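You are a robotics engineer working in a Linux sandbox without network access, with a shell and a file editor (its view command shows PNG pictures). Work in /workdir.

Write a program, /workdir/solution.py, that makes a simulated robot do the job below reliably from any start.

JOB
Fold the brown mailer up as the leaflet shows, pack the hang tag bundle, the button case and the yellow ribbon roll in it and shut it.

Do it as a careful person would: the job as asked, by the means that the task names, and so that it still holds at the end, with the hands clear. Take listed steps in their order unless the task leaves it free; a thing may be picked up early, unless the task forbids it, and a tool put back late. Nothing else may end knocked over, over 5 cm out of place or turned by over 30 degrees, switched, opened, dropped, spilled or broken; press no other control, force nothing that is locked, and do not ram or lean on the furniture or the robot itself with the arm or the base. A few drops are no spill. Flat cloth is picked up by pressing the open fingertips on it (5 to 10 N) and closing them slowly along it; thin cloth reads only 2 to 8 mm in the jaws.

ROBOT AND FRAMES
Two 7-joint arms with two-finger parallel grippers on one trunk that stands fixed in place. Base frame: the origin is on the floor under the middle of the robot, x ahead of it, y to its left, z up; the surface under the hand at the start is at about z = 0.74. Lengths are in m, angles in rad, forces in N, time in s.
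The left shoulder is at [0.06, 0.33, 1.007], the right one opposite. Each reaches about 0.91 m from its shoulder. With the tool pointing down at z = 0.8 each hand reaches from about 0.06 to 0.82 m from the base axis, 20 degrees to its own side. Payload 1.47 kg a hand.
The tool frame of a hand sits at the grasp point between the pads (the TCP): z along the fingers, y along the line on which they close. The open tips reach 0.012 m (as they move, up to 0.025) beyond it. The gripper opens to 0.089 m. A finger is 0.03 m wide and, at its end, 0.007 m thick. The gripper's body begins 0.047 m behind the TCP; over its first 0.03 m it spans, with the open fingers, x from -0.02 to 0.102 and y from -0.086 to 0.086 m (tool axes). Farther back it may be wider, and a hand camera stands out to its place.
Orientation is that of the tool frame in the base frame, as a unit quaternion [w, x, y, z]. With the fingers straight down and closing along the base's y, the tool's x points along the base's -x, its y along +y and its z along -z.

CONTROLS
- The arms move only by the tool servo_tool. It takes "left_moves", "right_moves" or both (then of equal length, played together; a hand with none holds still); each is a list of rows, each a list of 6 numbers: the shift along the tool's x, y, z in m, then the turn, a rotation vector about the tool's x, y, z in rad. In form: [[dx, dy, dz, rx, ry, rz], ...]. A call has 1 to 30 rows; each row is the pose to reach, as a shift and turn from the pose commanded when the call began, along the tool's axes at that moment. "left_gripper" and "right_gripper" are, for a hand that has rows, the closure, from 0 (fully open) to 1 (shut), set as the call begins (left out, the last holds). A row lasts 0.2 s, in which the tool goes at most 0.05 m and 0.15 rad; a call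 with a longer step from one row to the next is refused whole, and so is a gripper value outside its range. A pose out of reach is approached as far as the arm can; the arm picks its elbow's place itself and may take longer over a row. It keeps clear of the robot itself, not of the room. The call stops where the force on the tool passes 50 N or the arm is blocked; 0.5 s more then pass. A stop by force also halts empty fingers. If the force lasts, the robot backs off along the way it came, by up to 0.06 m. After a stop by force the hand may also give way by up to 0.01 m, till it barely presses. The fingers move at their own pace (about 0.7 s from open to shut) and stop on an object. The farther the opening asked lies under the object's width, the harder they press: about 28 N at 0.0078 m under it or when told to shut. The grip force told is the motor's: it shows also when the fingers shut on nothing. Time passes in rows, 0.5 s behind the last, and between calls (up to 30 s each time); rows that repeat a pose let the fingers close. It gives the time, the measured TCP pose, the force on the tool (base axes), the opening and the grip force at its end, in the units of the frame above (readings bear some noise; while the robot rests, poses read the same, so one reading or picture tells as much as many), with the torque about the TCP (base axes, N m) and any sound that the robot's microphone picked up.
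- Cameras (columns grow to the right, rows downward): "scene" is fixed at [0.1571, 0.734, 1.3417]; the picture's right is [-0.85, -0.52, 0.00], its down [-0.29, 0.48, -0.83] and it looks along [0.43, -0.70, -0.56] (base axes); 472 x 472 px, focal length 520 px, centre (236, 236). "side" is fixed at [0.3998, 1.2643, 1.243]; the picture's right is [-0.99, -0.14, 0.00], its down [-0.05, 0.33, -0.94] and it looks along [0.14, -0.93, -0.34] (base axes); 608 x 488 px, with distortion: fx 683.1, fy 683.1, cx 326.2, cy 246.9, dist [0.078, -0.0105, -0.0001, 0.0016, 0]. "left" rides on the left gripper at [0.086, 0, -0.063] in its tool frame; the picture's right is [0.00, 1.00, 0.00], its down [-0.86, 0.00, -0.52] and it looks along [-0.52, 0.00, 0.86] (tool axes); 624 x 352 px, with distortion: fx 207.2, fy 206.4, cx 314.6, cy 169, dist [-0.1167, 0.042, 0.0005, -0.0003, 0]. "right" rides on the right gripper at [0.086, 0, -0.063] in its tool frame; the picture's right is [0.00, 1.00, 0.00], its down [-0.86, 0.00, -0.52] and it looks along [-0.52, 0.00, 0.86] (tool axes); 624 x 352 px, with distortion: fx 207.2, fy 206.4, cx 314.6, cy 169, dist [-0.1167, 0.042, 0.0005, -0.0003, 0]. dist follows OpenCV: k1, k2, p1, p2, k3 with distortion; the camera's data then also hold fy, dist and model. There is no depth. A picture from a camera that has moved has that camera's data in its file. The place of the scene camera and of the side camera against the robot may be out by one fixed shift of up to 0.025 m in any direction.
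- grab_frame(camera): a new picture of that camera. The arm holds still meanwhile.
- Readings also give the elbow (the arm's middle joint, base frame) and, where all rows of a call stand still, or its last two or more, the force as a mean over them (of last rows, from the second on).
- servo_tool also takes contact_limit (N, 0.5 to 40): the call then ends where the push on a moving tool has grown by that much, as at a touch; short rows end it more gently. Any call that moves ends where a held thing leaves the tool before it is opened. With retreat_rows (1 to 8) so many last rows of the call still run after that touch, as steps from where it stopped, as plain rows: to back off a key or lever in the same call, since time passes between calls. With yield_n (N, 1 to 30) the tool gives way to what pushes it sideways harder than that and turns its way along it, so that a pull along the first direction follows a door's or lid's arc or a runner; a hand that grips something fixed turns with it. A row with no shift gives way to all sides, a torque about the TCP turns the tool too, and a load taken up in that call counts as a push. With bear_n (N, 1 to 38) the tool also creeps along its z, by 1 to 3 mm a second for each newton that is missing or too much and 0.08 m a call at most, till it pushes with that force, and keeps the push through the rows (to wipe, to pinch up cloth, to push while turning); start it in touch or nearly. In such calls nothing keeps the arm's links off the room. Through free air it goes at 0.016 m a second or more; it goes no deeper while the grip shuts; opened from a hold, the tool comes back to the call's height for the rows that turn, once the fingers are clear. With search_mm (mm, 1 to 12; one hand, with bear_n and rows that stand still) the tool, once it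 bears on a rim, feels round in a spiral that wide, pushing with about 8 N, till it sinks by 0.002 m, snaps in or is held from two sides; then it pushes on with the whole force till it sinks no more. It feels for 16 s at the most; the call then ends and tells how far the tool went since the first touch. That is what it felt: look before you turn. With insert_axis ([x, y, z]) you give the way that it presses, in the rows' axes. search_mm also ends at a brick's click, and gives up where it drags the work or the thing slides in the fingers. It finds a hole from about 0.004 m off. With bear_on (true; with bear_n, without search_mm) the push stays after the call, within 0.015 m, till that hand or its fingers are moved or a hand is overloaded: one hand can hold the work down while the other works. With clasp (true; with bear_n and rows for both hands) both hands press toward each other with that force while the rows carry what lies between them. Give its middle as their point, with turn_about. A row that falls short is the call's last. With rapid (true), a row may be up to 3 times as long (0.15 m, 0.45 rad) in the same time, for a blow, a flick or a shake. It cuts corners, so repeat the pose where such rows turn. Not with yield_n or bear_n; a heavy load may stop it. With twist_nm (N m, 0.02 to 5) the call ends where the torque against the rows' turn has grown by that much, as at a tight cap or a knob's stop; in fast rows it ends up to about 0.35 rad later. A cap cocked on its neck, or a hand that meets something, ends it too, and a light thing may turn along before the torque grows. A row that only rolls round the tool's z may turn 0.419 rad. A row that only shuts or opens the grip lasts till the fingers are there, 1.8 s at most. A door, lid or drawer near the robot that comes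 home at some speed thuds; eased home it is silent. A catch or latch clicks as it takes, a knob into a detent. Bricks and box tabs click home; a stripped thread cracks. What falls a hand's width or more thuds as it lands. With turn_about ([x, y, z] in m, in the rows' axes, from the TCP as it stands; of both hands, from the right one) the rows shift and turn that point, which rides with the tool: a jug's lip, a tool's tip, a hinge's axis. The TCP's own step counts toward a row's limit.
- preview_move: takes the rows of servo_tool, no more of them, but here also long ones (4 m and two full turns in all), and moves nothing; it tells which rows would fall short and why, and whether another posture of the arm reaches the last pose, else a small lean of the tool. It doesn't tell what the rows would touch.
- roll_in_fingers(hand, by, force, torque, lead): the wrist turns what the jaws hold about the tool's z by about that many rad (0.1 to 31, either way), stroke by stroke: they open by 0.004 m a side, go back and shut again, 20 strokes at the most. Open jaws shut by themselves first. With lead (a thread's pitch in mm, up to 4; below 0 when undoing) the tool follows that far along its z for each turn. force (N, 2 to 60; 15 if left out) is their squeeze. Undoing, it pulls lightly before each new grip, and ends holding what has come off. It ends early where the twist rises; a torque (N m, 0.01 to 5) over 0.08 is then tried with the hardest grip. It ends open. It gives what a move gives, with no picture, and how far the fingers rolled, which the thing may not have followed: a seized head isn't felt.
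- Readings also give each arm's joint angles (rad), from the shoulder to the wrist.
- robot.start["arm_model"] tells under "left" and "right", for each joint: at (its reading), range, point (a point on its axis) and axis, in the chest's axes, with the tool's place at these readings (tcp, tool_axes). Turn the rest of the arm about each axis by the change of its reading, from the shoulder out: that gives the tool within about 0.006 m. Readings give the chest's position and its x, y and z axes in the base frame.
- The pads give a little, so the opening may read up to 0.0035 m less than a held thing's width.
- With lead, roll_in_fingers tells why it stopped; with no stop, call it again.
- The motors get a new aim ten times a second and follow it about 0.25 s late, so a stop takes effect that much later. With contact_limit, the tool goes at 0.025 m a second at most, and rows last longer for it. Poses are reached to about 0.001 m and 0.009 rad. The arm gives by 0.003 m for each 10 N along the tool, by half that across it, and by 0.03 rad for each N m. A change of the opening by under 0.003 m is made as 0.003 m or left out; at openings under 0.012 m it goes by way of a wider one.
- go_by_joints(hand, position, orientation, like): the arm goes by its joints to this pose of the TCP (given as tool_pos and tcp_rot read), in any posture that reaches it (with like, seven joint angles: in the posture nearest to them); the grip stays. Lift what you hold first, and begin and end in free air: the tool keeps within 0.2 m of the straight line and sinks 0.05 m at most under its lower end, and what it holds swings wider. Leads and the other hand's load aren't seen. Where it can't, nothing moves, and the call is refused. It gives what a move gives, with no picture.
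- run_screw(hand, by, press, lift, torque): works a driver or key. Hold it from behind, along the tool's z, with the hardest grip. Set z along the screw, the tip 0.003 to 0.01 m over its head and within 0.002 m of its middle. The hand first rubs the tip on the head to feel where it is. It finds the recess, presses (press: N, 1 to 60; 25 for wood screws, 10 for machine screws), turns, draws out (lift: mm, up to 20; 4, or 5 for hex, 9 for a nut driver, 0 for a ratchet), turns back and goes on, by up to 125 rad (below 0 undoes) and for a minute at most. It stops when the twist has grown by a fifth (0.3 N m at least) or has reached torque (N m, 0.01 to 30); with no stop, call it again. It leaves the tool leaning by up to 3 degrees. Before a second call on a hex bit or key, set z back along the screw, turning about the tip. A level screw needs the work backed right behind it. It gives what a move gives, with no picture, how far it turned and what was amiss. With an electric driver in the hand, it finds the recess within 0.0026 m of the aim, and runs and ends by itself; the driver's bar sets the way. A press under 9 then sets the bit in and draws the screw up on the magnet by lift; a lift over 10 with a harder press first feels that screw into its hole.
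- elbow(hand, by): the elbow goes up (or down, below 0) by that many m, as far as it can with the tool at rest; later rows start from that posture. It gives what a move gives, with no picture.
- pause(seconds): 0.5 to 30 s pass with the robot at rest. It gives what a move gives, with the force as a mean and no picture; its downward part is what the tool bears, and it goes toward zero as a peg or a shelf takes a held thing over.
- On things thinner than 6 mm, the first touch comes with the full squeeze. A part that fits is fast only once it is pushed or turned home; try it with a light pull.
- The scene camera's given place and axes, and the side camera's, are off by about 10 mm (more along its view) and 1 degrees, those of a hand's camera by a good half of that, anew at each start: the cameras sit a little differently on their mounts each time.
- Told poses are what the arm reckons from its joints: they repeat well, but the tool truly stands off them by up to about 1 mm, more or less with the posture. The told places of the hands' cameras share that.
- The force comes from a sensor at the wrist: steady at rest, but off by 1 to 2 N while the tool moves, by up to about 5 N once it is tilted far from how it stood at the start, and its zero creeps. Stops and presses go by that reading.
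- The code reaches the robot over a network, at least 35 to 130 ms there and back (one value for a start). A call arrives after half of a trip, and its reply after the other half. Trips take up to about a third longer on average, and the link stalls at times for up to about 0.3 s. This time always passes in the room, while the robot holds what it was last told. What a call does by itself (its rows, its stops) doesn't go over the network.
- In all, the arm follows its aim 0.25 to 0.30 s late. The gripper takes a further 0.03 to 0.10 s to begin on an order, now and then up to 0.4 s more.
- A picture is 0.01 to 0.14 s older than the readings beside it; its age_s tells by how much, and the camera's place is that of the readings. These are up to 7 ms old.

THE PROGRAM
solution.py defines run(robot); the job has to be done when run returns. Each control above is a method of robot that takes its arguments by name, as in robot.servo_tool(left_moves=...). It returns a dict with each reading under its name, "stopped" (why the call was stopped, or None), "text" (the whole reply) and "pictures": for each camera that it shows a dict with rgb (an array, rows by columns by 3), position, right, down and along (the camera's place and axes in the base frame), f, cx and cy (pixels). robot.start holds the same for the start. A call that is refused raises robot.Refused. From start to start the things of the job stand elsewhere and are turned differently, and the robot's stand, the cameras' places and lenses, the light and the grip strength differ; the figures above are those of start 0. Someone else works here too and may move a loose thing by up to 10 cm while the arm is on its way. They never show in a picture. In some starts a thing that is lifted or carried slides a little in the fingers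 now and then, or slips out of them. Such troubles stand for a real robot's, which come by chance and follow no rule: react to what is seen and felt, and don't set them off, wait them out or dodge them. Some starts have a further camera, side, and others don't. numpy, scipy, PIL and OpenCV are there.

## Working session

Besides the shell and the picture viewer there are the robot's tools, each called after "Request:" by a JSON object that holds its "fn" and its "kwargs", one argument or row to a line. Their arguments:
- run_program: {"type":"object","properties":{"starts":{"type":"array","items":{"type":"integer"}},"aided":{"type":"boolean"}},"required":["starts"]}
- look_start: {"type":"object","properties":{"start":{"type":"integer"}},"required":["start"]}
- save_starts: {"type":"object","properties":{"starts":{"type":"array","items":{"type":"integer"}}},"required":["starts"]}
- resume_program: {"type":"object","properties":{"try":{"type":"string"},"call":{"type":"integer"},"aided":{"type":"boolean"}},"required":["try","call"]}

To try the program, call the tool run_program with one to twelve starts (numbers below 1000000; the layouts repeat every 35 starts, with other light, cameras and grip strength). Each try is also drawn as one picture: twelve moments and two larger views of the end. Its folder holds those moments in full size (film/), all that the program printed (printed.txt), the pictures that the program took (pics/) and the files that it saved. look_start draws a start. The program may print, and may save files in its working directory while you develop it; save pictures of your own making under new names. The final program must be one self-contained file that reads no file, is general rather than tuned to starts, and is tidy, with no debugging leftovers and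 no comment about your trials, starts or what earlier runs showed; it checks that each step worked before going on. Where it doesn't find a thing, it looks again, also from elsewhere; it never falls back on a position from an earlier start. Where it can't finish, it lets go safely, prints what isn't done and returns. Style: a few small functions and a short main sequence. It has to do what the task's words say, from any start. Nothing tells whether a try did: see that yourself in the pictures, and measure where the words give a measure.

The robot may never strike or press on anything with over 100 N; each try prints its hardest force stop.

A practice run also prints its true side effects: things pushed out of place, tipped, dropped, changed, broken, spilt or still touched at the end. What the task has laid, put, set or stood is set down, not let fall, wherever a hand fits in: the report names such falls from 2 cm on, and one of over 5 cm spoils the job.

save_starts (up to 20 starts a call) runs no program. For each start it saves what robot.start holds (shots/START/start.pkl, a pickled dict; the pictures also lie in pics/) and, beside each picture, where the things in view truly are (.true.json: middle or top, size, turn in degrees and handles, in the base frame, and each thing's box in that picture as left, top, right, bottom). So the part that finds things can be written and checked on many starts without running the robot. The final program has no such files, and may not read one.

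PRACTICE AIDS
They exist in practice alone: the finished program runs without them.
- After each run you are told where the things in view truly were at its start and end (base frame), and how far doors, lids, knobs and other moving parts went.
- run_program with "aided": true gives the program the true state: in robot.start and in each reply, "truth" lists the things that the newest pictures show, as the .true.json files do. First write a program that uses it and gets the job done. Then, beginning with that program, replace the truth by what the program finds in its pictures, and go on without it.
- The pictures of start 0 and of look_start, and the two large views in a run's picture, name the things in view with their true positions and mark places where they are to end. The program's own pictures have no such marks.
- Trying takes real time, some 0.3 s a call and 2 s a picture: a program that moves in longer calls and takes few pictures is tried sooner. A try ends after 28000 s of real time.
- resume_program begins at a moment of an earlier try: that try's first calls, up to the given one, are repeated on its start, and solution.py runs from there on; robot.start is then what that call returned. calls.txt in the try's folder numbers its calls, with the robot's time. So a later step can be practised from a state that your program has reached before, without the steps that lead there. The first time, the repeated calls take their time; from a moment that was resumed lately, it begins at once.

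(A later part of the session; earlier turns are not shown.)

View /workdir/view/a.png

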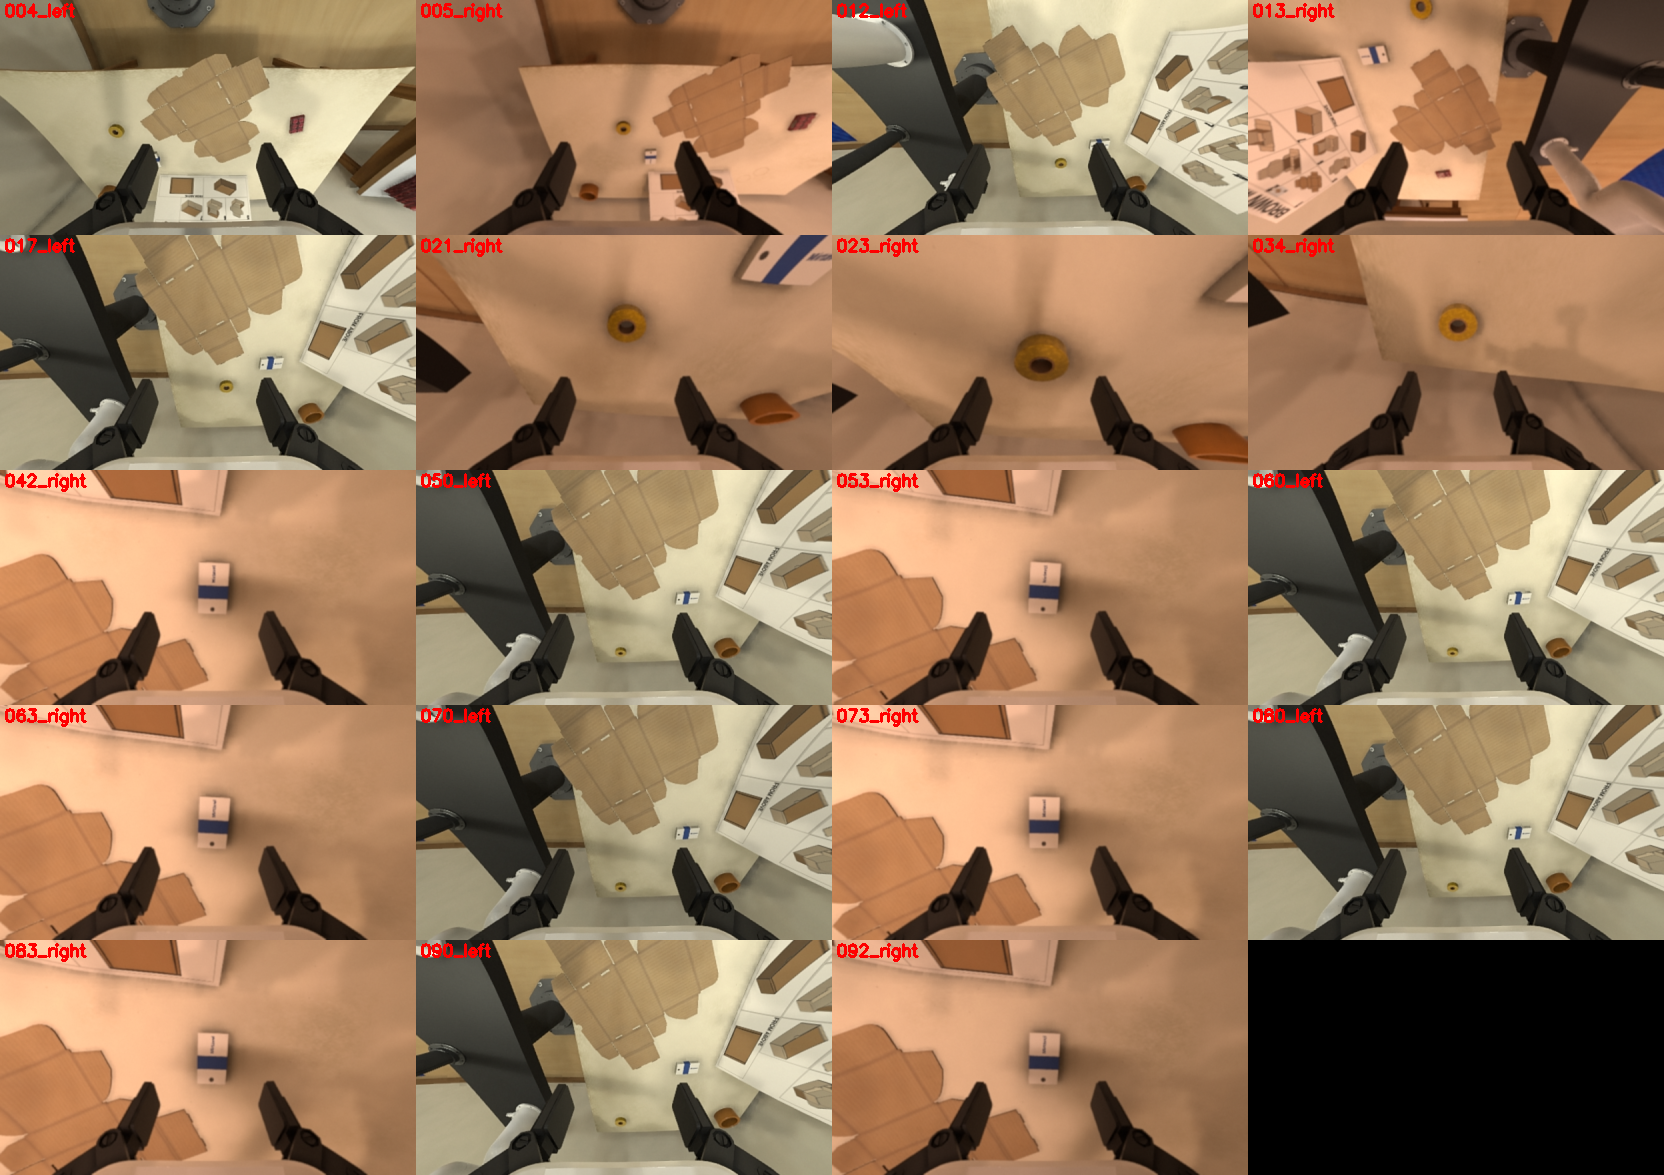

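```bash
cd /workdir; wc -l parts/*.py solution.py; cat parts/1_base.py
```

```text
   259 parts/1_base.py
    72 parts/2_model.py
   239 parts/3_vision.py
   188 parts/4_things.py
   490 parts/5_fold.py
    67 parts/6_main.py
   103 parts/dev.py
  1315 solution.py
  2733 total
"""Fold a roll-end mailer, pack three things in it and shut it.

Lengths are in mm, angles in degrees and heights count from the table top.
Side -1 is left and +1 is right. A pose is a pair (place, rotation matrix).
The mailer's own frame lies on the table under the middle of its base, with y
toward the lid and x toward the right wall.
"""
from contextlib import suppress
from functools import partial
from itertools import product

import cv2
import numpy as np
from scipy.ndimage import map_coordinates
from scipy.optimize import least_squares
from scipy.spatial.transform import Rotation

HAND = {-1: 'left', 1: 'right'}
X, Y, Z = np.eye(3)
TABLE = 740 * Z
OPEN = 89
SAFE_HEIGHT = 270
TRIES = 3
SURVEY_POSTURE = [0.47, -0.45, 0, 2.15, 0, 1.45, -2.67]
WATCH_POSTURE = [0.41, -0.02, 0, 1.69, 0, 1.48, 1.99]
SHOULDER_POSTURE = [-2.1, 0, 2.5, 1.69, 0, 1.48, 1.99]
SIDE_POSTURE = [-2.1, 1.1, 2.1, 2.7, -0.2, 0.3, 0.4]
WING_POSTURE = [1.88, -1.6, -1.24, 1.97, -0.9, 1.3, -0.86]


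class Trouble(Exception):
    """Something did not go as it should."""


# ------------------------------------------------------------------ geometry

def cs(angle):
    return np.cos(np.radians(angle)), np.sin(np.radians(angle))


def wrap(angle, middle=0, period=360):
    return (angle - middle + period / 2) % period - period / 2 + middle


def rot(vector):
    """The turn about a vector by its length in degrees."""
    return cv2.Rodrigues(np.radians(vector))[0]


def heading(azimuth):
    return np.array([*cs(azimuth), 0])


def bearing(vector):
    return np.degrees(np.arctan2(vector[1], vector[0]))


def lean(tilt, azimuth):
    """Where the fingers point when the hand leans toward an azimuth."""
    c, s = cs(tilt)
    return -s * heading(azimuth) - c * Z


def axes(fingers, camera):
    """The tool's axes, from the way the fingers point and the camera's side."""
    x = camera - fingers * (camera @ fingers)
    x = x / np.linalg.norm(x)
    return np.stack([x, np.cross(fingers, x), fingers], axis=1)


def tip(width=0, x=0, y=0):
    """A point at the finger ends, in tool axes; they draw back as they open."""
    return np.array([x, y, np.sqrt(55 ** 2 - (width / 2 - 9) ** 2) - 29.8])


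def shoulder(side):
    return np.array([60, -330 * side, 267])


def stretch(side, pose):
    """The way from the shoulder to the wrist."""
    return pose[0] - 247 * pose[1][:, 2] - shoulder(side)


def raised(pose, by):
    return pose[0] + by * Z, pose[1]


def drawn_back(pose, by):
    return pose[0] - by * pose[1][:, 2], pose[1]


def aloft(pose, height=SAFE_HEIGHT):
    return raised(pose, max(0, height - pose[0][2]))


# -------------------------------------------------------------------- motion

def swing_and_twist(side, rotation):
    """A rotation as numbers that can be blended within the wrist's range."""
    axis = np.cross(-Z, rotation[:, 2])
    size = np.linalg.norm(axis)
    swing = axis / max(size, 1e-9) * np.degrees(np.arctan2(size, -rotation[2, 2]))
    twist = bearing(rot(-swing) @ rotation[:, 0])
    return np.array([*swing[:2], wrap(twist, 45 * side)])


def blend(side, a, b, share):
    turn = (1 - share) * swing_and_twist(side, a[1]) + share * swing_and_twist(side, b[1])
    return a[0] + share * (b[0] - a[0]), rot(turn * (1, 1, 0)) @ axes(-Z, heading(turn[2]))


def rows_needed(side, a, b, step, turn):
    change = swing_and_twist(side, b[1]) - swing_and_twist(side, a[1])
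    angle = np.linalg.norm(change[:2]) + abs(change[2])
    return int(max(np.linalg.norm(b[0] - a[0]) / step, angle / turn)) + 1


def fill_in(start, stations, step, turn):
    """Short rows through a list of stations, each of which is {side: pose}."""
    rows = []
    for a, b in zip([start] + stations, stations):
        n = max(rows_needed(s, a[s], b[s], step, turn) for s in b)
        rows += [{s: blend(s, a[s], b[s], (i + 1) / n) for s in b} for i in range(n)]
    return rows


def within_reach(side, pose, ends):
    """Shift a pose on the way between two ends sideways if the arm would be too cramped or too stretched."""
    reaches = [np.linalg.norm(stretch(side, end)) for end in ends]
    x, y, z = stretch(side, pose)
    least_x = np.sqrt(max(0, min(245, min(reaches) - 10) ** 2 - y * y - z * z))
    too_near = least_x - x if abs(x) < least_x else 0
    too_far = max(0, np.hypot(x, y) - np.sqrt(max(702, *reaches) ** 2 - z * z))
    return pose[0] + too_near * X - too_far * heading(bearing((x, y))), pose[1]


class Arms:
    """Moves the two hands through poses given in the base frame."""

    def __init__(self, robot):
        self.robot = robot
        self.reading = dict(robot.start)
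        self.aim = {s: self.pose(s) for s in HAND}
        self.clicks = 0

    def call(self, control, **arguments):
        try:
            reply = getattr(self.robot, control)(**arguments)
        except self.robot.Refused as refusal:
            raise Trouble(f'the robot refused a call: {refusal}')
        self.reading.update(reply)
        self.clicks += str(reply.get('heard')).count('click')
        return reply

    def pose(self, side):
        place = 1000 * np.array(self.reading[HAND[side] + '_tool_pos']) - TABLE
        return place, Rotation.from_quat(np.roll(self.reading[HAND[side] + '_tcp_rot'], -1)).as_matrix()

    def width(self, side):
        return 1000 * self.reading[HAND[side] + '_gripper_width']

    def joints(self, side):
        return np.array(self.reading[HAND[side] + '_joint angles'])

    def is_twisted(self, side):
        """Whether the wrist is bent the other way than when the hand hangs down."""
        return abs(self.joints(side)[4]) > 1.6 or self.joints(side)[5] < 0

    def shifted(self, side, by):
        return self.aim[side][0] + by, self.aim[side][1]

    def move(self, paths, step=36, turn=7.5, grip=None, wait=0, touch=None):
        """Follow {side: pose or list of poses}; True if a touch ended the move.

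        step and turn limit each row of 0.2 s, grip is {side: opening}, wait
        counts the rows at rest that follow and touch is a force in N.
        """
        paths = {**{s: self.aim[s] for s in grip or {}}, **paths}
        paths = {s: p if isinstance(p, list) else [p] for s, p in paths.items()}
        stations = [{s: p[min(i, len(p) - 1)] for s, p in paths.items()}
                    for i in range(max(map(len, paths.values())))]
        *way, end = fill_in(self.aim, stations, step, turn)
        rows = [{s: within_reach(s, row[s], (self.aim[s], end[s])) for s in row} for row in way] + [end] * (wait + 1)
        options = {HAND[s] + '_gripper': float(np.interp(w, (0, 45, OPEN), (1, 0.5, 0)))
                   for s, w in (grip or {}).items()}
        if touch:
            options['contact_limit'] = touch
        while rows:
            rows = fill_in(self.aim, rows, 49, 8.4)
            batch, rows = rows[:20], rows[20:]
            stop = self.play(batch, options)
            if stop and 'left the tool' in stop:
                gaps = [sum(np.linalg.norm(p[0] - self.aim[s][0]) for s, p in row.items()) for row in batch]
                rows = batch[np.argmin(gaps):] + rows
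            elif stop and touch and 'as was asked' in stop:
                return True
            elif stop:
                raise Trouble(f'a move was cut short: {stop}')
        return False

    def play(self, rows, options):
        """Send one batch of rows; tells why it stopped, if it did."""
        moves = {}
        for s in rows[0]:
            place, back = self.aim[s][0], self.aim[s][1].T
            moves[HAND[s] + '_moves'] = [
                np.r_[back @ (row[s][0] - place) / 1000, Rotation.from_matrix(back @ row[s][1]).as_rotvec()].tolist()
                for row in rows]
        reply = self.call('servo_tool', **moves, **options)
        stop = reply['stopped'] or ('out of reach' if 'out of reach' in reply['text'] else None)
        self.aim.update({s: self.pose(s) for s in (HAND if reply['stopped'] else rows[0])} if stop else rows[-1])
        return stop

    def grip(self, openings):
        self.move({}, grip=openings, wait=4)

    def enter(self, poses, grip=None, postures=None):
        """Come down to these poses from above; postures is {side: joint angles} to start from."""
        for s, joints in (postures or {}).items():
            self.swing(s, aloft(poses[s], SAFE_HEIGHT + 70), joints)
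        self.move({s: [aloft(p), p] for s, p in poses.items()}, grip=grip)

    def swing(self, side, pose, joints):
        """Go to a pose by the joints, ending near these joint angles."""
        reply = self.call('go_by_joints', hand=HAND[side], position=((pose[0] + TABLE) / 1000).tolist(),
                          orientation=np.roll(Rotation.from_matrix(pose[1]).as_quat(), 1).tolist(), like=joints)
        self.aim[side] = self.pose(side) if reply['stopped'] else pose
        if reply['stopped']:
            raise Trouble(f'a swing of the arm was cut short: {reply["stopped"]}')

    def lower_elbow(self, side, height):
        for _ in range(4):
            above = self.reading[HAND[side] + '_elbow'][2] - (height + TABLE[2]) / 1000
            if above > 0.02:
                self.call('elbow', hand=HAND[side], by=-min(above, 0.08))

    def withdraw(self, spot, sides=HAND):
        """Lift the hands clear, open, with their cameras facing a spot from both sides."""
        middle = np.array([np.clip(spot[0], 420, 560), np.clip(spot[1], -60, 110), 360])
        poses = {s: (middle - 140 * s * Y, axes(-Z, -s * Y)) for s in sides}
        with suppress(Trouble):
            self.move({s: [aloft(self.aim[s]), aloft(self.aim[s], 350) if self.is_twisted(s) else poses[s]]
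                       for s in sides})
        for s in sides:
            off_posture = np.abs(self.joints(s) - WATCH_POSTURE)[[0, 2, 4]].max() > 0.3
            if off_posture or np.linalg.norm(self.pose(s)[0] - poses[s][0]) > 2.5:
                self.swing(s, poses[s], WATCH_POSTURE)
        if min(self.width(s) for s in sides) < OPEN - 3:
            self.grip(dict.fromkeys(sides, OPEN))

    def let_go(self):
        """Ease the fingers off whatever they hold and back away from it."""
        self.grip({s: min(OPEN, self.width(s) + 16) for s in HAND})
        low = [s for s in HAND if self.aim[s][0][2] < SAFE_HEIGHT]
        if low:
            self.move({s: drawn_back(self.aim[s], 70) for s in low}, step=12)
```

```bash
cd /workdir; cat parts/3_vision.py
```

```text
# -------------------------------------------------------------------- vision

# name: (width across the jaws, area of its colour in mm2, bounds of log R/G, bounds of log G/B)
THINGS = {
    'hang tag bundle': (47, 1100, (-2, 0), (-2, -0.2)),
    'button case': (52, 3900, (0.42, 3), (-0.4, 0.35)),
    'yellow ribbon roll': (54, 2200, (-0.1, 0.45), (0.8, 5)),
}
THING_HEIGHT = 16
FINGER = np.array([(x, y, z) for x in (-22, 22) for y, z in ((38, 17), (58, 17), (20, -47), (100, -47))])
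PALM = np.array([(x, y, -44) for x in (-20, 42) for y in (-100, 100)])


class View:
    """An undistorted picture from a hand's camera."""

    def __init__(self, picture, hand, mount):
        self.lens = np.array([[picture['f'], 0, picture['cx']], [0, picture['fy'], picture['cy']], [0, 0, 1]])
        rgb = cv2.undistort(np.ascontiguousarray(picture['rgb']), self.lens, np.array(picture['dist'], float))
        red, green, blue = np.log(cv2.GaussianBlur(np.float32(rgb), (0, 0), 0.7) + 3).transpose(2, 0, 1)
        self.redness, self.yellowness, self.brownness = red - green, green - blue, red - blue
        self.place = 1000 * np.array(picture['position']) - TABLE
        self.axes = np.array([picture['right'], picture['down'], picture['along']]).T
        self.mount = mount
        left, right, palm = (self.covered(part @ hand[1].T + hand[0]) for part in (FINGER, FINGER * (1, -1, 1), PALM))
        dark = rgb.max(axis=2) < 0.42 * np.percentile(rgb.max(axis=2), 75)
        self.clear = cv2.dilate(np.uint8(palm | (left | right) & dark), np.ones((7, 7))) == 0

    def covered(self, corners):
        mask = np.zeros(self.brownness.shape, np.uint8)
        return cv2.fillConvexPoly(mask, cv2.convexHull(np.int32(self.project(corners))), 1) > 0

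    def camera(self):
        """The camera's place and axes, corrected for how it sits on its mount."""
        return self.place + self.axes @ self.mount[:3], self.axes @ rot(self.mount[3:])

    def project(self, points):
        place, turn = self.camera()
        rays = (points - place) @ turn @ self.lens.T
        return rays[..., :2] / np.maximum(rays[..., 2:], 10)

    def ground(self, height=0):
        """For each pixel, the (x, y) at which its ray comes down to a height."""
        place, turn = self.camera()
        rows, columns = np.indices(self.clear.shape)
        rays = np.dstack([columns, rows, np.ones_like(rows)]) @ np.linalg.inv(self.lens).T @ turn.T
        return place[:2] + rays[..., :2] * (height - place[2]) / np.minimum(rays[..., 2:], -1e-3)

    def find_card(self, edge):
        """Mark the card, in the part of the picture that has the table behind it."""
        self.spots = self.ground()
        x, y = self.spots.transpose(2, 0, 1)
        self.known = self.clear & (x > edge + 10) & (x < edge + 430) & (abs(y - 40) < 500)
        coloured = np.uint8((self.redness > 0.42) | (self.yellowness > 0.7))
        self.known &= cv2.dilate(coloured, np.ones((7, 7))) == 0
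        if self.known.sum() < 5000:
            raise Trouble('the table is not in view')
        shades = self.brownness[self.known]
        level = max(shades.min(), np.percentile(shades, 97) - 0.17)
        for _ in range(3):
            level = 0.58 * np.median(shades[shades >= level]) + 0.42 * np.percentile(shades[shades <= level], 70)
        fine = np.uint8(cv2.resize(self.brownness, None, fx=3, fy=3, interpolation=cv2.INTER_CUBIC) > level)
        fine = without_slits(fine)
        outside, inside = (cv2.distanceTransform(m, cv2.DIST_L2, 5) for m in (1 - fine, fine))
        self.distance = cv2.GaussianBlur(outside - inside, (0, 0), 1.5) / 3
        self.card = self.known & (fine[1::3, 1::3] > 0)

    def silhouette(self, pixels, zoom=1):
        mask = np.zeros(np.multiply(self.clear.shape, zoom), np.uint8)
        for face in np.split(np.int32(16 * (zoom * (pixels + 0.5) - 0.5)), FACE_ENDS):
            cv2.fillPoly(mask, [face], 1, shift=4)
        return mask

    def expected(self, points):
        return self.known & (self.silhouette(self.project(points)) > 0)

    def contour(self, points):
        """Which points lie on the outline of the silhouette, where it can be seen."""
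        pixels = self.project(points)
        inner = cv2.erode(without_slits(self.silhouette(pixels, 3)), np.ones((5, 5)))
        known = cv2.erode(np.uint8(self.known), np.ones((5, 5)))
        return (sample(inner, 3 * pixels + 1, 0) == 0) & (sample(known, pixels, 0) > 0)

    def find_thing(self, name, edge, height=THING_HEIGHT):
        """(place, bearing of the long side) of a thing, or None."""
        _, area, reds, yellows = THINGS[name]
        mask = self.clear & (reds[0] < self.redness) & (self.redness < reds[1])
        mask &= (yellows[0] < self.yellowness) & (self.yellowness < yellows[1])
        grid = level_grid(np.arange(edge, edge + 480, 1.5), np.arange(-620, 660, 1.5), height - 3)
        plan = sample(np.pad(np.uint8(mask[1:-1, 1:-1]), 1), self.project(grid)) > 0.5
        count, labels = cv2.connectedComponents(cv2.dilate(np.uint8(plan), np.ones((7, 7))))
        spots, labels = np.float32(grid[plan][:, :2]), labels[plan]
        hulls = [cv2.convexHull(spots[labels == i]) for i in range(1, count)]
        hulls = [hull for hull in hulls if 0.5 < cv2.contourArea(hull) / area < 2.2]
        if not hulls:
            return None
        middle, (a, b), angle = min(map(cv2.minAreaRect, hulls), key=lambda r: np.linalg.norm(r[0] - self.place[:2]))
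        # Of the tag bundle it is the band that shows, which runs across it.
        return np.array([*middle, 0]), angle + 90 * ((a < b) != (name == 'hang tag bundle'))


def sample(image, pixels, order=1):
    return map_coordinates(image, [pixels[..., 1], pixels[..., 0]], float, order, 'nearest')


def level_grid(xs, ys, height):
    return np.stack(np.meshgrid(xs, ys, [height]), axis=-1)[:, :, 0]


def without_slits(mask):
    return cv2.morphologyEx(mask, cv2.MORPH_CLOSE, cv2.getStructuringElement(cv2.MORPH_ELLIPSE, (11, 11)))


def find_edge(views):
    """The x of the table's front edge, where the pale top meets the brown floor."""
    xs = np.arange(190, 540.0)
    grid = level_grid(xs, np.arange(-400, 450.0, 10), 0)
    steps = []
    for view in views:
        near, far = view.project(grid - 5 * X), view.project(grid + 5 * X)
        seen = (near >= 0).all(axis=-1) & (sample(np.uint8(view.clear), far, 0) > 0)
        steps.append(seen * np.clip(sample(view.brownness, near) - sample(view.brownness, far), -0.3, 0.3))
    profile = np.mean(steps, axis=(0, 1))
    if profile.max() < 0.03:
        raise Trouble('the edge of the table is not in view')
    peak = (abs(xs - xs[profile.argmax()]) < 10) * np.maximum(profile - profile.max() / 2, 0)
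    return xs @ peak / peak.sum()


def overlap(box, views):
    """How well the mailer's silhouette covers the card in the pictures, from 0 to 1."""
    points = box.points()
    pairs = [(view.expected(points), view.card) for view in views]
    return sum((a & b).sum() for a, b in pairs) / max(1, sum((a | b).sum() for a, b in pairs))


def centred(box, views):
    """Shift the mailer till its silhouette has the same middle as the card."""
    seen = np.vstack([view.spots[view.card] for view in views])
    for _ in range(3):
        points = box.points()
        drawn = np.vstack([view.spots[view.expected(points)] for view in views])
        if len(seen) and len(drawn):
            box = box.moved(seen.mean(axis=0) - drawn.mean(axis=0))
    return box


def refine(box, views, loose=(), mounts=()):
    """Fit the mailer's place and folds, and any camera mounts, to the card's outline."""
    names = [n for n, angle in box.folds.items() if n in loose or abs(angle) > 1]
    spread = np.r_[50, 50, 20, [15 if n in loose else 2 for n in names],
                   [5, 5, 5, 0.7, 0.7, 0.7] * len(mounts), [0.3] * len(views)]

    def model(values):
        for mount, value in zip(mounts, values[3 + len(names):-len(views)].reshape(-1, 6)):
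            mount[:] = value
        return box.moved(values[:2], values[2], {n: box.folds[n] + v for n, v in zip(names, values[3:])})

    def misses(values, contours, scale):
        points = model(values).points()
        miss = np.concatenate([sample(view.distance, 3 * view.project(points[on]) + 1) - blur
                               for view, on, blur in zip(views, contours, values[-len(views):])])
        return np.r_[miss / np.hypot(1, miss / scale), values / spread]

    values = np.zeros(len(spread))
    for scale in (8, 4, 2, 1, 1):
        contours = [view.contour(model(values).points()) for view in views]
        values = least_squares(misses, values, x_scale=spread, max_nfev=8, args=(contours, scale)).x
    return model(values)


def locate(box, views, loose=(), turns=range(-45, 46, 15)):
    """Find the mailer anew, however it was shifted and its loose creases turned out."""
    best = refine(box, views, loose)
    if overlap(best, views) > 0.93:
        return best
    guess = max([best] + [centred(box.moved(turn=t), views) for t in turns], key=lambda b: overlap(b, views))
    for name in 2 * list(loose):
        options = [guess] + [guess.moved(folds={name: angle}) for angle in range(0, 121, 15)]
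        guess = max(options, key=lambda b: overlap(b, views) + 0.003 * (b is options[0]))
    return max(best, refine(guess, views, loose), key=lambda b: overlap(b, views))


class Job:
    """The arms and all that is known of the table."""

    def __init__(self, robot):
        self.arms = Arms(robot)
        self.mounts = {s: np.zeros(6) for s in HAND}
        self.box = self.edge = None
        self.things = {}
        self.packed = []

    def view(self, side):
        picture = self.arms.call('grab_frame', camera=HAND[side])['pictures'][HAND[side]]
        return View(picture, self.arms.pose(side), self.mounts[side])

    def card_views(self):
        views = [self.view(s) for s in HAND]
        for view in views:
            view.find_card(self.edge)
        return views

    def survey(self):
        """Find the table's edge, the flat blank and the things, and calibrate the cameras on the blank."""
        for s in HAND:
            self.arms.swing(s, (np.array([370, -170 * s, 340]), axes(-Z, -X)), SURVEY_POSTURE)
        views = [self.view(s) for s in HAND]
        self.edge = find_edge(views)
        for view in views:
            view.find_card(self.edge)
        box = locate(Mailer(self.edge + 200, 0, 0), views, turns=range(0, 360, 15))
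        self.arms.withdraw(box.place)
        views += self.card_views()
        box = refine(box, views, mounts=list(self.mounts.values()))
        if overlap(box, views) < 0.92:
            raise Trouble('the flat blank was not found')
        self.box, self.edge = box, find_edge(views)
        for name in THINGS:
            finds = [(view.find_thing(name, self.edge), view.place) for view in views]
            finds = [(np.linalg.norm(found[0] - place), found) for found, place in finds if found]
            self.things[name] = min(finds, key=lambda f: f[0])[1] if finds else None

    def look(self, folds=None):
        """Withdraw and measure the mailer; folds tells which creases were worked and how far."""
        for shift in (0, 70 * X, -70 * X):
            try:
                self.arms.withdraw(self.box.place + shift)
                views = self.card_views()
            except Trouble:
                self.arms.let_go()
                continue
            box = locate(self.box.moved(folds=folds), views, list(folds or {}))
            if overlap(box, views) > 0.72:
                self.box = box
                return views
        raise Trouble('the mailer does not look as it should')
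```

```bash
cd /workdir; cat parts/4_things.py parts/6_main.py
```

```text
# ------------------------------------------------------- handling the things

MIDDLE = 25
PIVOT = 55 * Y


def is_flat(box):
    return box.folds['front wall'] < 20


def thing_pose(place, azimuth, tilt, width, height):
    """The jaws round a thing, with their lowest corner at a height."""
    rotation = axes(lean(tilt, azimuth), heading(azimuth))
    return place + (height + 15 * abs(cs(tilt)[1])) * Z - rotation @ tip(width), rotation


def best_grip(job, name):
    """(side, azimuth, tilt) for picking a thing up: upright and square where the arm reaches."""
    width, (place, yaw) = THINGS[name][0], whereabouts(job, name)
    hands = HAND if is_flat(job.box) else [1 if place[1] < job.box.place[1] else -1]
    skews = dict.fromkeys(range(0, 180, 20), 0) if name == 'yellow ribbon roll' else {
        skew: 2 * abs(skew) for skew in (0, 14, -14, 28, -28)}
    options = []
    for s, (skew, cost), flip, tilt in product(hands, skews.items(), (0, 180), (10, -10, -20, -30, -45)):
        outward = bearing(place - shoulder(s))
        azimuth = wrap(yaw + skew + flip, outward + 25 * s)
        reach = np.linalg.norm(stretch(s, thing_pose(place, azimuth, tilt, width, 0)))
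        if abs(azimuth - outward - 25 * s) < 115 and reach < 685:
            cost += 10 - tilt + np.linalg.norm(place - shoulder(s)) / 15 + abs(azimuth - 100 * s) / 30
            options.append((cost, s, azimuth, tilt))
    if not options:
        raise Trouble(f'the {name} is out of reach')
    return min(options)[1:]


def search(job, name):
    """Look for a thing from one place after another."""
    for x, y, s in product((0, 110, -90), (140, 460), HAND):
        job.arms.withdraw(job.box.place)
        place = np.array([np.clip(job.edge + 170, 450, 520) + x, -s * y, 330])
        job.arms.move({s: (place, axes(-Z, -s * Y))})
        found = job.view(s).find_thing(name, job.edge)
        if found:
            return found
    raise Trouble(f'the {name} is nowhere to be seen')


def whereabouts(job, name):
    job.things[name] = job.things.get(name) or search(job, name)
    return job.things[name]


def spot_again(job, side, name, place, yaw, distance):
    """Look at a thing under the hand, which should still be near this place."""
    found = job.things[name] = job.view(side).find_thing(name, job.edge)
    turned = 0 if not found or name == 'yellow ribbon roll' else wrap(found[1] - yaw, 0, 180)
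    if not found or np.linalg.norm(found[0] - place) > distance or abs(turned) > 15:
        raise Trouble(f'the {name} is not where it was')
    return found[0], turned


def pick_up(job, name):
    """Look at a thing from close by, take it and lift it a little; gives the grip."""
    arms, width = job.arms, THINGS[name][0]
    place, yaw = whereabouts(job, name)
    s, azimuth, tilt = best_grip(job, name)
    arms.enter({s: thing_pose(place, azimuth, tilt, width, 100)}, grip={s: OPEN})
    place, turned = spot_again(job, s, name, place, yaw, 25)
    low = thing_pose(place, azimuth + turned, tilt, width, 2.5)
    arms.move({s: [raised(low, 50), raised(low, 28)]})
    spot_again(job, s, name, place, yaw + turned, 12)
    job.things[name] = None
    if arms.move({s: low}, step=4, touch=6):
        raise Trouble(f'something is in the way of the {name}')
    arms.grip({s: width - 7})
    arms.move({s: raised(low, 30)}, step=15)
    check_held(arms, s, name)
    return s, azimuth + turned, tilt


def check_held(arms, side, name):
    if not -5 < arms.width(side) - THINGS[name][0] < 6:
        raise Trouble(f'the {name} is not in the fingers')


def set_down(arms, side, name, floor):
    """Lower the held thing till it touches, at most to the pose floor, and let it go."""
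    check_held(arms, side, name)
    if not arms.move({side: floor}, step=2, touch=3.5):
        raise Trouble(f'nothing took the weight of the {name}')
    arms.grip({side: THINGS[name][0] + 14})


def turning_spot(edge):
    return np.array([np.clip(500, edge + 80, edge + 170), MIDDLE, 0])


def room_left(job, place):
    """How far a place is from where the mailer and the hands at work will be."""
    sweep = np.linspace(job.box.place + job.box.turn @ PIVOT, turning_spot(job.edge), 9)
    from_blank = np.linalg.norm(sweep - place, axis=1).min() - 305
    return min(abs(place[1] - MIDDLE) - 400, from_blank if is_flat(job.box) else 99)


def park(job, name):
    """Put a thing down at the side, out of the way and within easy reach."""
    arms, width = job.arms, THINGS[name][0]
    s, azimuth, tilt = pick_up(job, name)
    others = [found[0] for found in job.things.values() if found]
    spots = [np.array([x, MIDDLE - y * s, 0])
             for x, y in product(np.arange(job.edge + 60, min(job.edge + 350, 690), 10), (415, 440, 465))]

    def merit(spot):
        clearance = min([130] + [np.linalg.norm(spot - other) for other in others])
        return clearance + 10 * min(0, room_left(job, spot)) - (abs(spot[0] - 500) + abs(spot[1])) / 20

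    spot = max(spots, key=merit)
    azimuth = wrap(azimuth, bearing(spot - shoulder(s)))
    over = thing_pose(spot, np.clip(azimuth, -125, 125), tilt, width, 32)
    arms.move({s: [over, raised(over, -20)]}, step=20)
    set_down(arms, s, name, raised(over, -37))
    arms.move({s: raised(over, 70)})
    job.things[name] = job.view(s).find_thing(name, job.edge)


def clear_table(job):
    """Move the things out of the way of the folding."""
    for _ in range(4 * len(THINGS)):
        in_way = [name for name in THINGS if room_left(job, whereabouts(job, name)[0]) < -12]
        if not in_way:
            return
        try:
            park(job, max(in_way, key=lambda name: abs(job.things[name][0][1] - MIDDLE)))
        except Trouble:
            job.arms.let_go()
        job.arms.withdraw(job.box.place)
    raise Trouble('the things could not be moved aside')


def bring_to_hand(job, name):
    """Move a thing that lies far out or close to the mailer, which is slid away from it first."""
    beside = whereabouts(job, name)[0][1] - MIDDLE
    centre(job, MIDDLE + np.copysign(max(0, 260 - abs(beside)), -beside))
    if abs(beside) < 260 or best_grip(job, name)[2] < 0:
        park(job, name)
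        job.arms.withdraw(job.box.place)
        centre(job)


def lay_in(job, name):
    """Carry a thing into the mailer from the side and set it on what is there, clear of the tuck flap's place."""
    arms, box, width = job.arms, job.box, THINGS[name][0]
    s, _, tilt = pick_up(job, name)

    def over(x, y, height, turn=0):
        return thing_pose(box.place + box.turn @ (x, y, 0), box.yaw - 90 - turn, tilt, width, height)

    arms.move({s: over(260 * s, -25, 33, 25 * s)}, step=25)
    check_held(arms, s, name)
    arms.move({s: [over(215 * s, -18, 84, 12 * s), over(130 * s, -10, 84), over(0, -4, 82)]}, step=28)
    check_held(arms, s, name)
    arms.move({s: over(0, 8, 23 + THING_HEIGHT * len(job.packed))}, step=18)
    set_down(arms, s, name, over(0, 8, -3))
    arms.move({s: [over(0, -8, 80), over(60 * s, -40, 120), over(220 * s, -60, 140, 50 * s)]})


def is_packed(job, name, views):
    height = 3 + THING_HEIGHT * (len(job.packed) + 1)
    finds = [view.find_thing(name, job.edge, height) for view in views]
    return any((abs(job.box.turn.T @ (found[0] - job.box.place))[:2] < (70, 48)).all() for found in finds if found)


def pack(job):
    """Stack the things in the mailer and see each one lying there."""
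    for name in THINGS:
        for _ in range(2 * TRIES):
            try:
                bring_to_hand(job, name)
                lay_in(job, name)
            except Trouble:
                job.arms.let_go()
            if is_packed(job, name, job.look()):
                job.packed.append(name)
                break
        else:
            raise Trouble(f'the {name} did not get into the mailer')


# --------------------------------------------------------------- main sequence

def prepare(job):
    """Find everything and make room for the folding."""
    if job.box is None:
        job.survey()
    clear_table(job)


def ears(side):
    return {f'{HAND[side]} front ear': 90, f'{HAND[side]} back ear': 90}


def walls(side):
    parts = [f'{HAND[side]} {part}' for part in ('outer wall', 'wall top', 'inner wall')]
    return dict.fromkeys(parts + ['front wall', 'back wall'], 90)


# what is done, how, and the angles at which the creases should then rest
STEPS = [
    ('make room', prepare, {}),
    ('crease the front wall', crease_front, {'front wall': 50}),
    ('crease the back wall', crease_back, {'back wall': 42, 'front wall': 38}),
    ('stand the front wall up', raise_front, {'front wall': 80}),
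    ('stand the back wall up', raise_back, {'back wall': 80, 'lid': 9}),
    ('fold the right ears in', partial(fold_ears, side=1), ears(1)),
    ('fold the left ears in', partial(fold_ears, side=-1), ears(-1)),
    ('roll the right wall in', partial(roll_side, side=1), walls(1)),
    ('bend the lid back', bend_lid_back, {'lid': -2}),
    ('roll the left wall in', partial(roll_side, side=-1), walls(-1)),
    ('pack the things', pack, {}),
    ('fold the tuck flap', fold_tuck, {'tuck flap': 65, 'lid': 5}),
    ('fold the wings in', fold_wings, {'lid': 48, 'left lid wing': 85, 'right lid wing': 85}),
    ('shut the lid', shut, {'lid': 90, 'tuck flap': 90}),
]


def carry_out(job, action, folds):
    """Do one step and look whether it worked; try again if it did not."""
    for _ in range(TRIES):
        try:
            action(job)
            trouble = None
        except Trouble as error:
            trouble = error
            job.arms.let_go()
        if job.box:
            job.look(folds)
            short = [name for name, angle in folds.items() if job.box.folds[name] < angle - 15]
            if not short and not trouble:
                return
            trouble = trouble or Trouble(f'not folded far enough: {", ".join(short)}')
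    raise trouble


def run(robot):
    job = Job(robot)
    for n, (_, action, folds) in enumerate(STEPS):
        try:
            carry_out(job, action, folds)
        except Trouble as trouble:
            print(f'Gave up: {trouble}. Not done: {"; ".join(step[0] for step in STEPS[n:])}.')
            with suppress(Trouble):
                job.arms.let_go()
                job.arms.withdraw(job.box.place if job.box else 450 * X)
            return
    print('The mailer is folded, packed and shut.')
```

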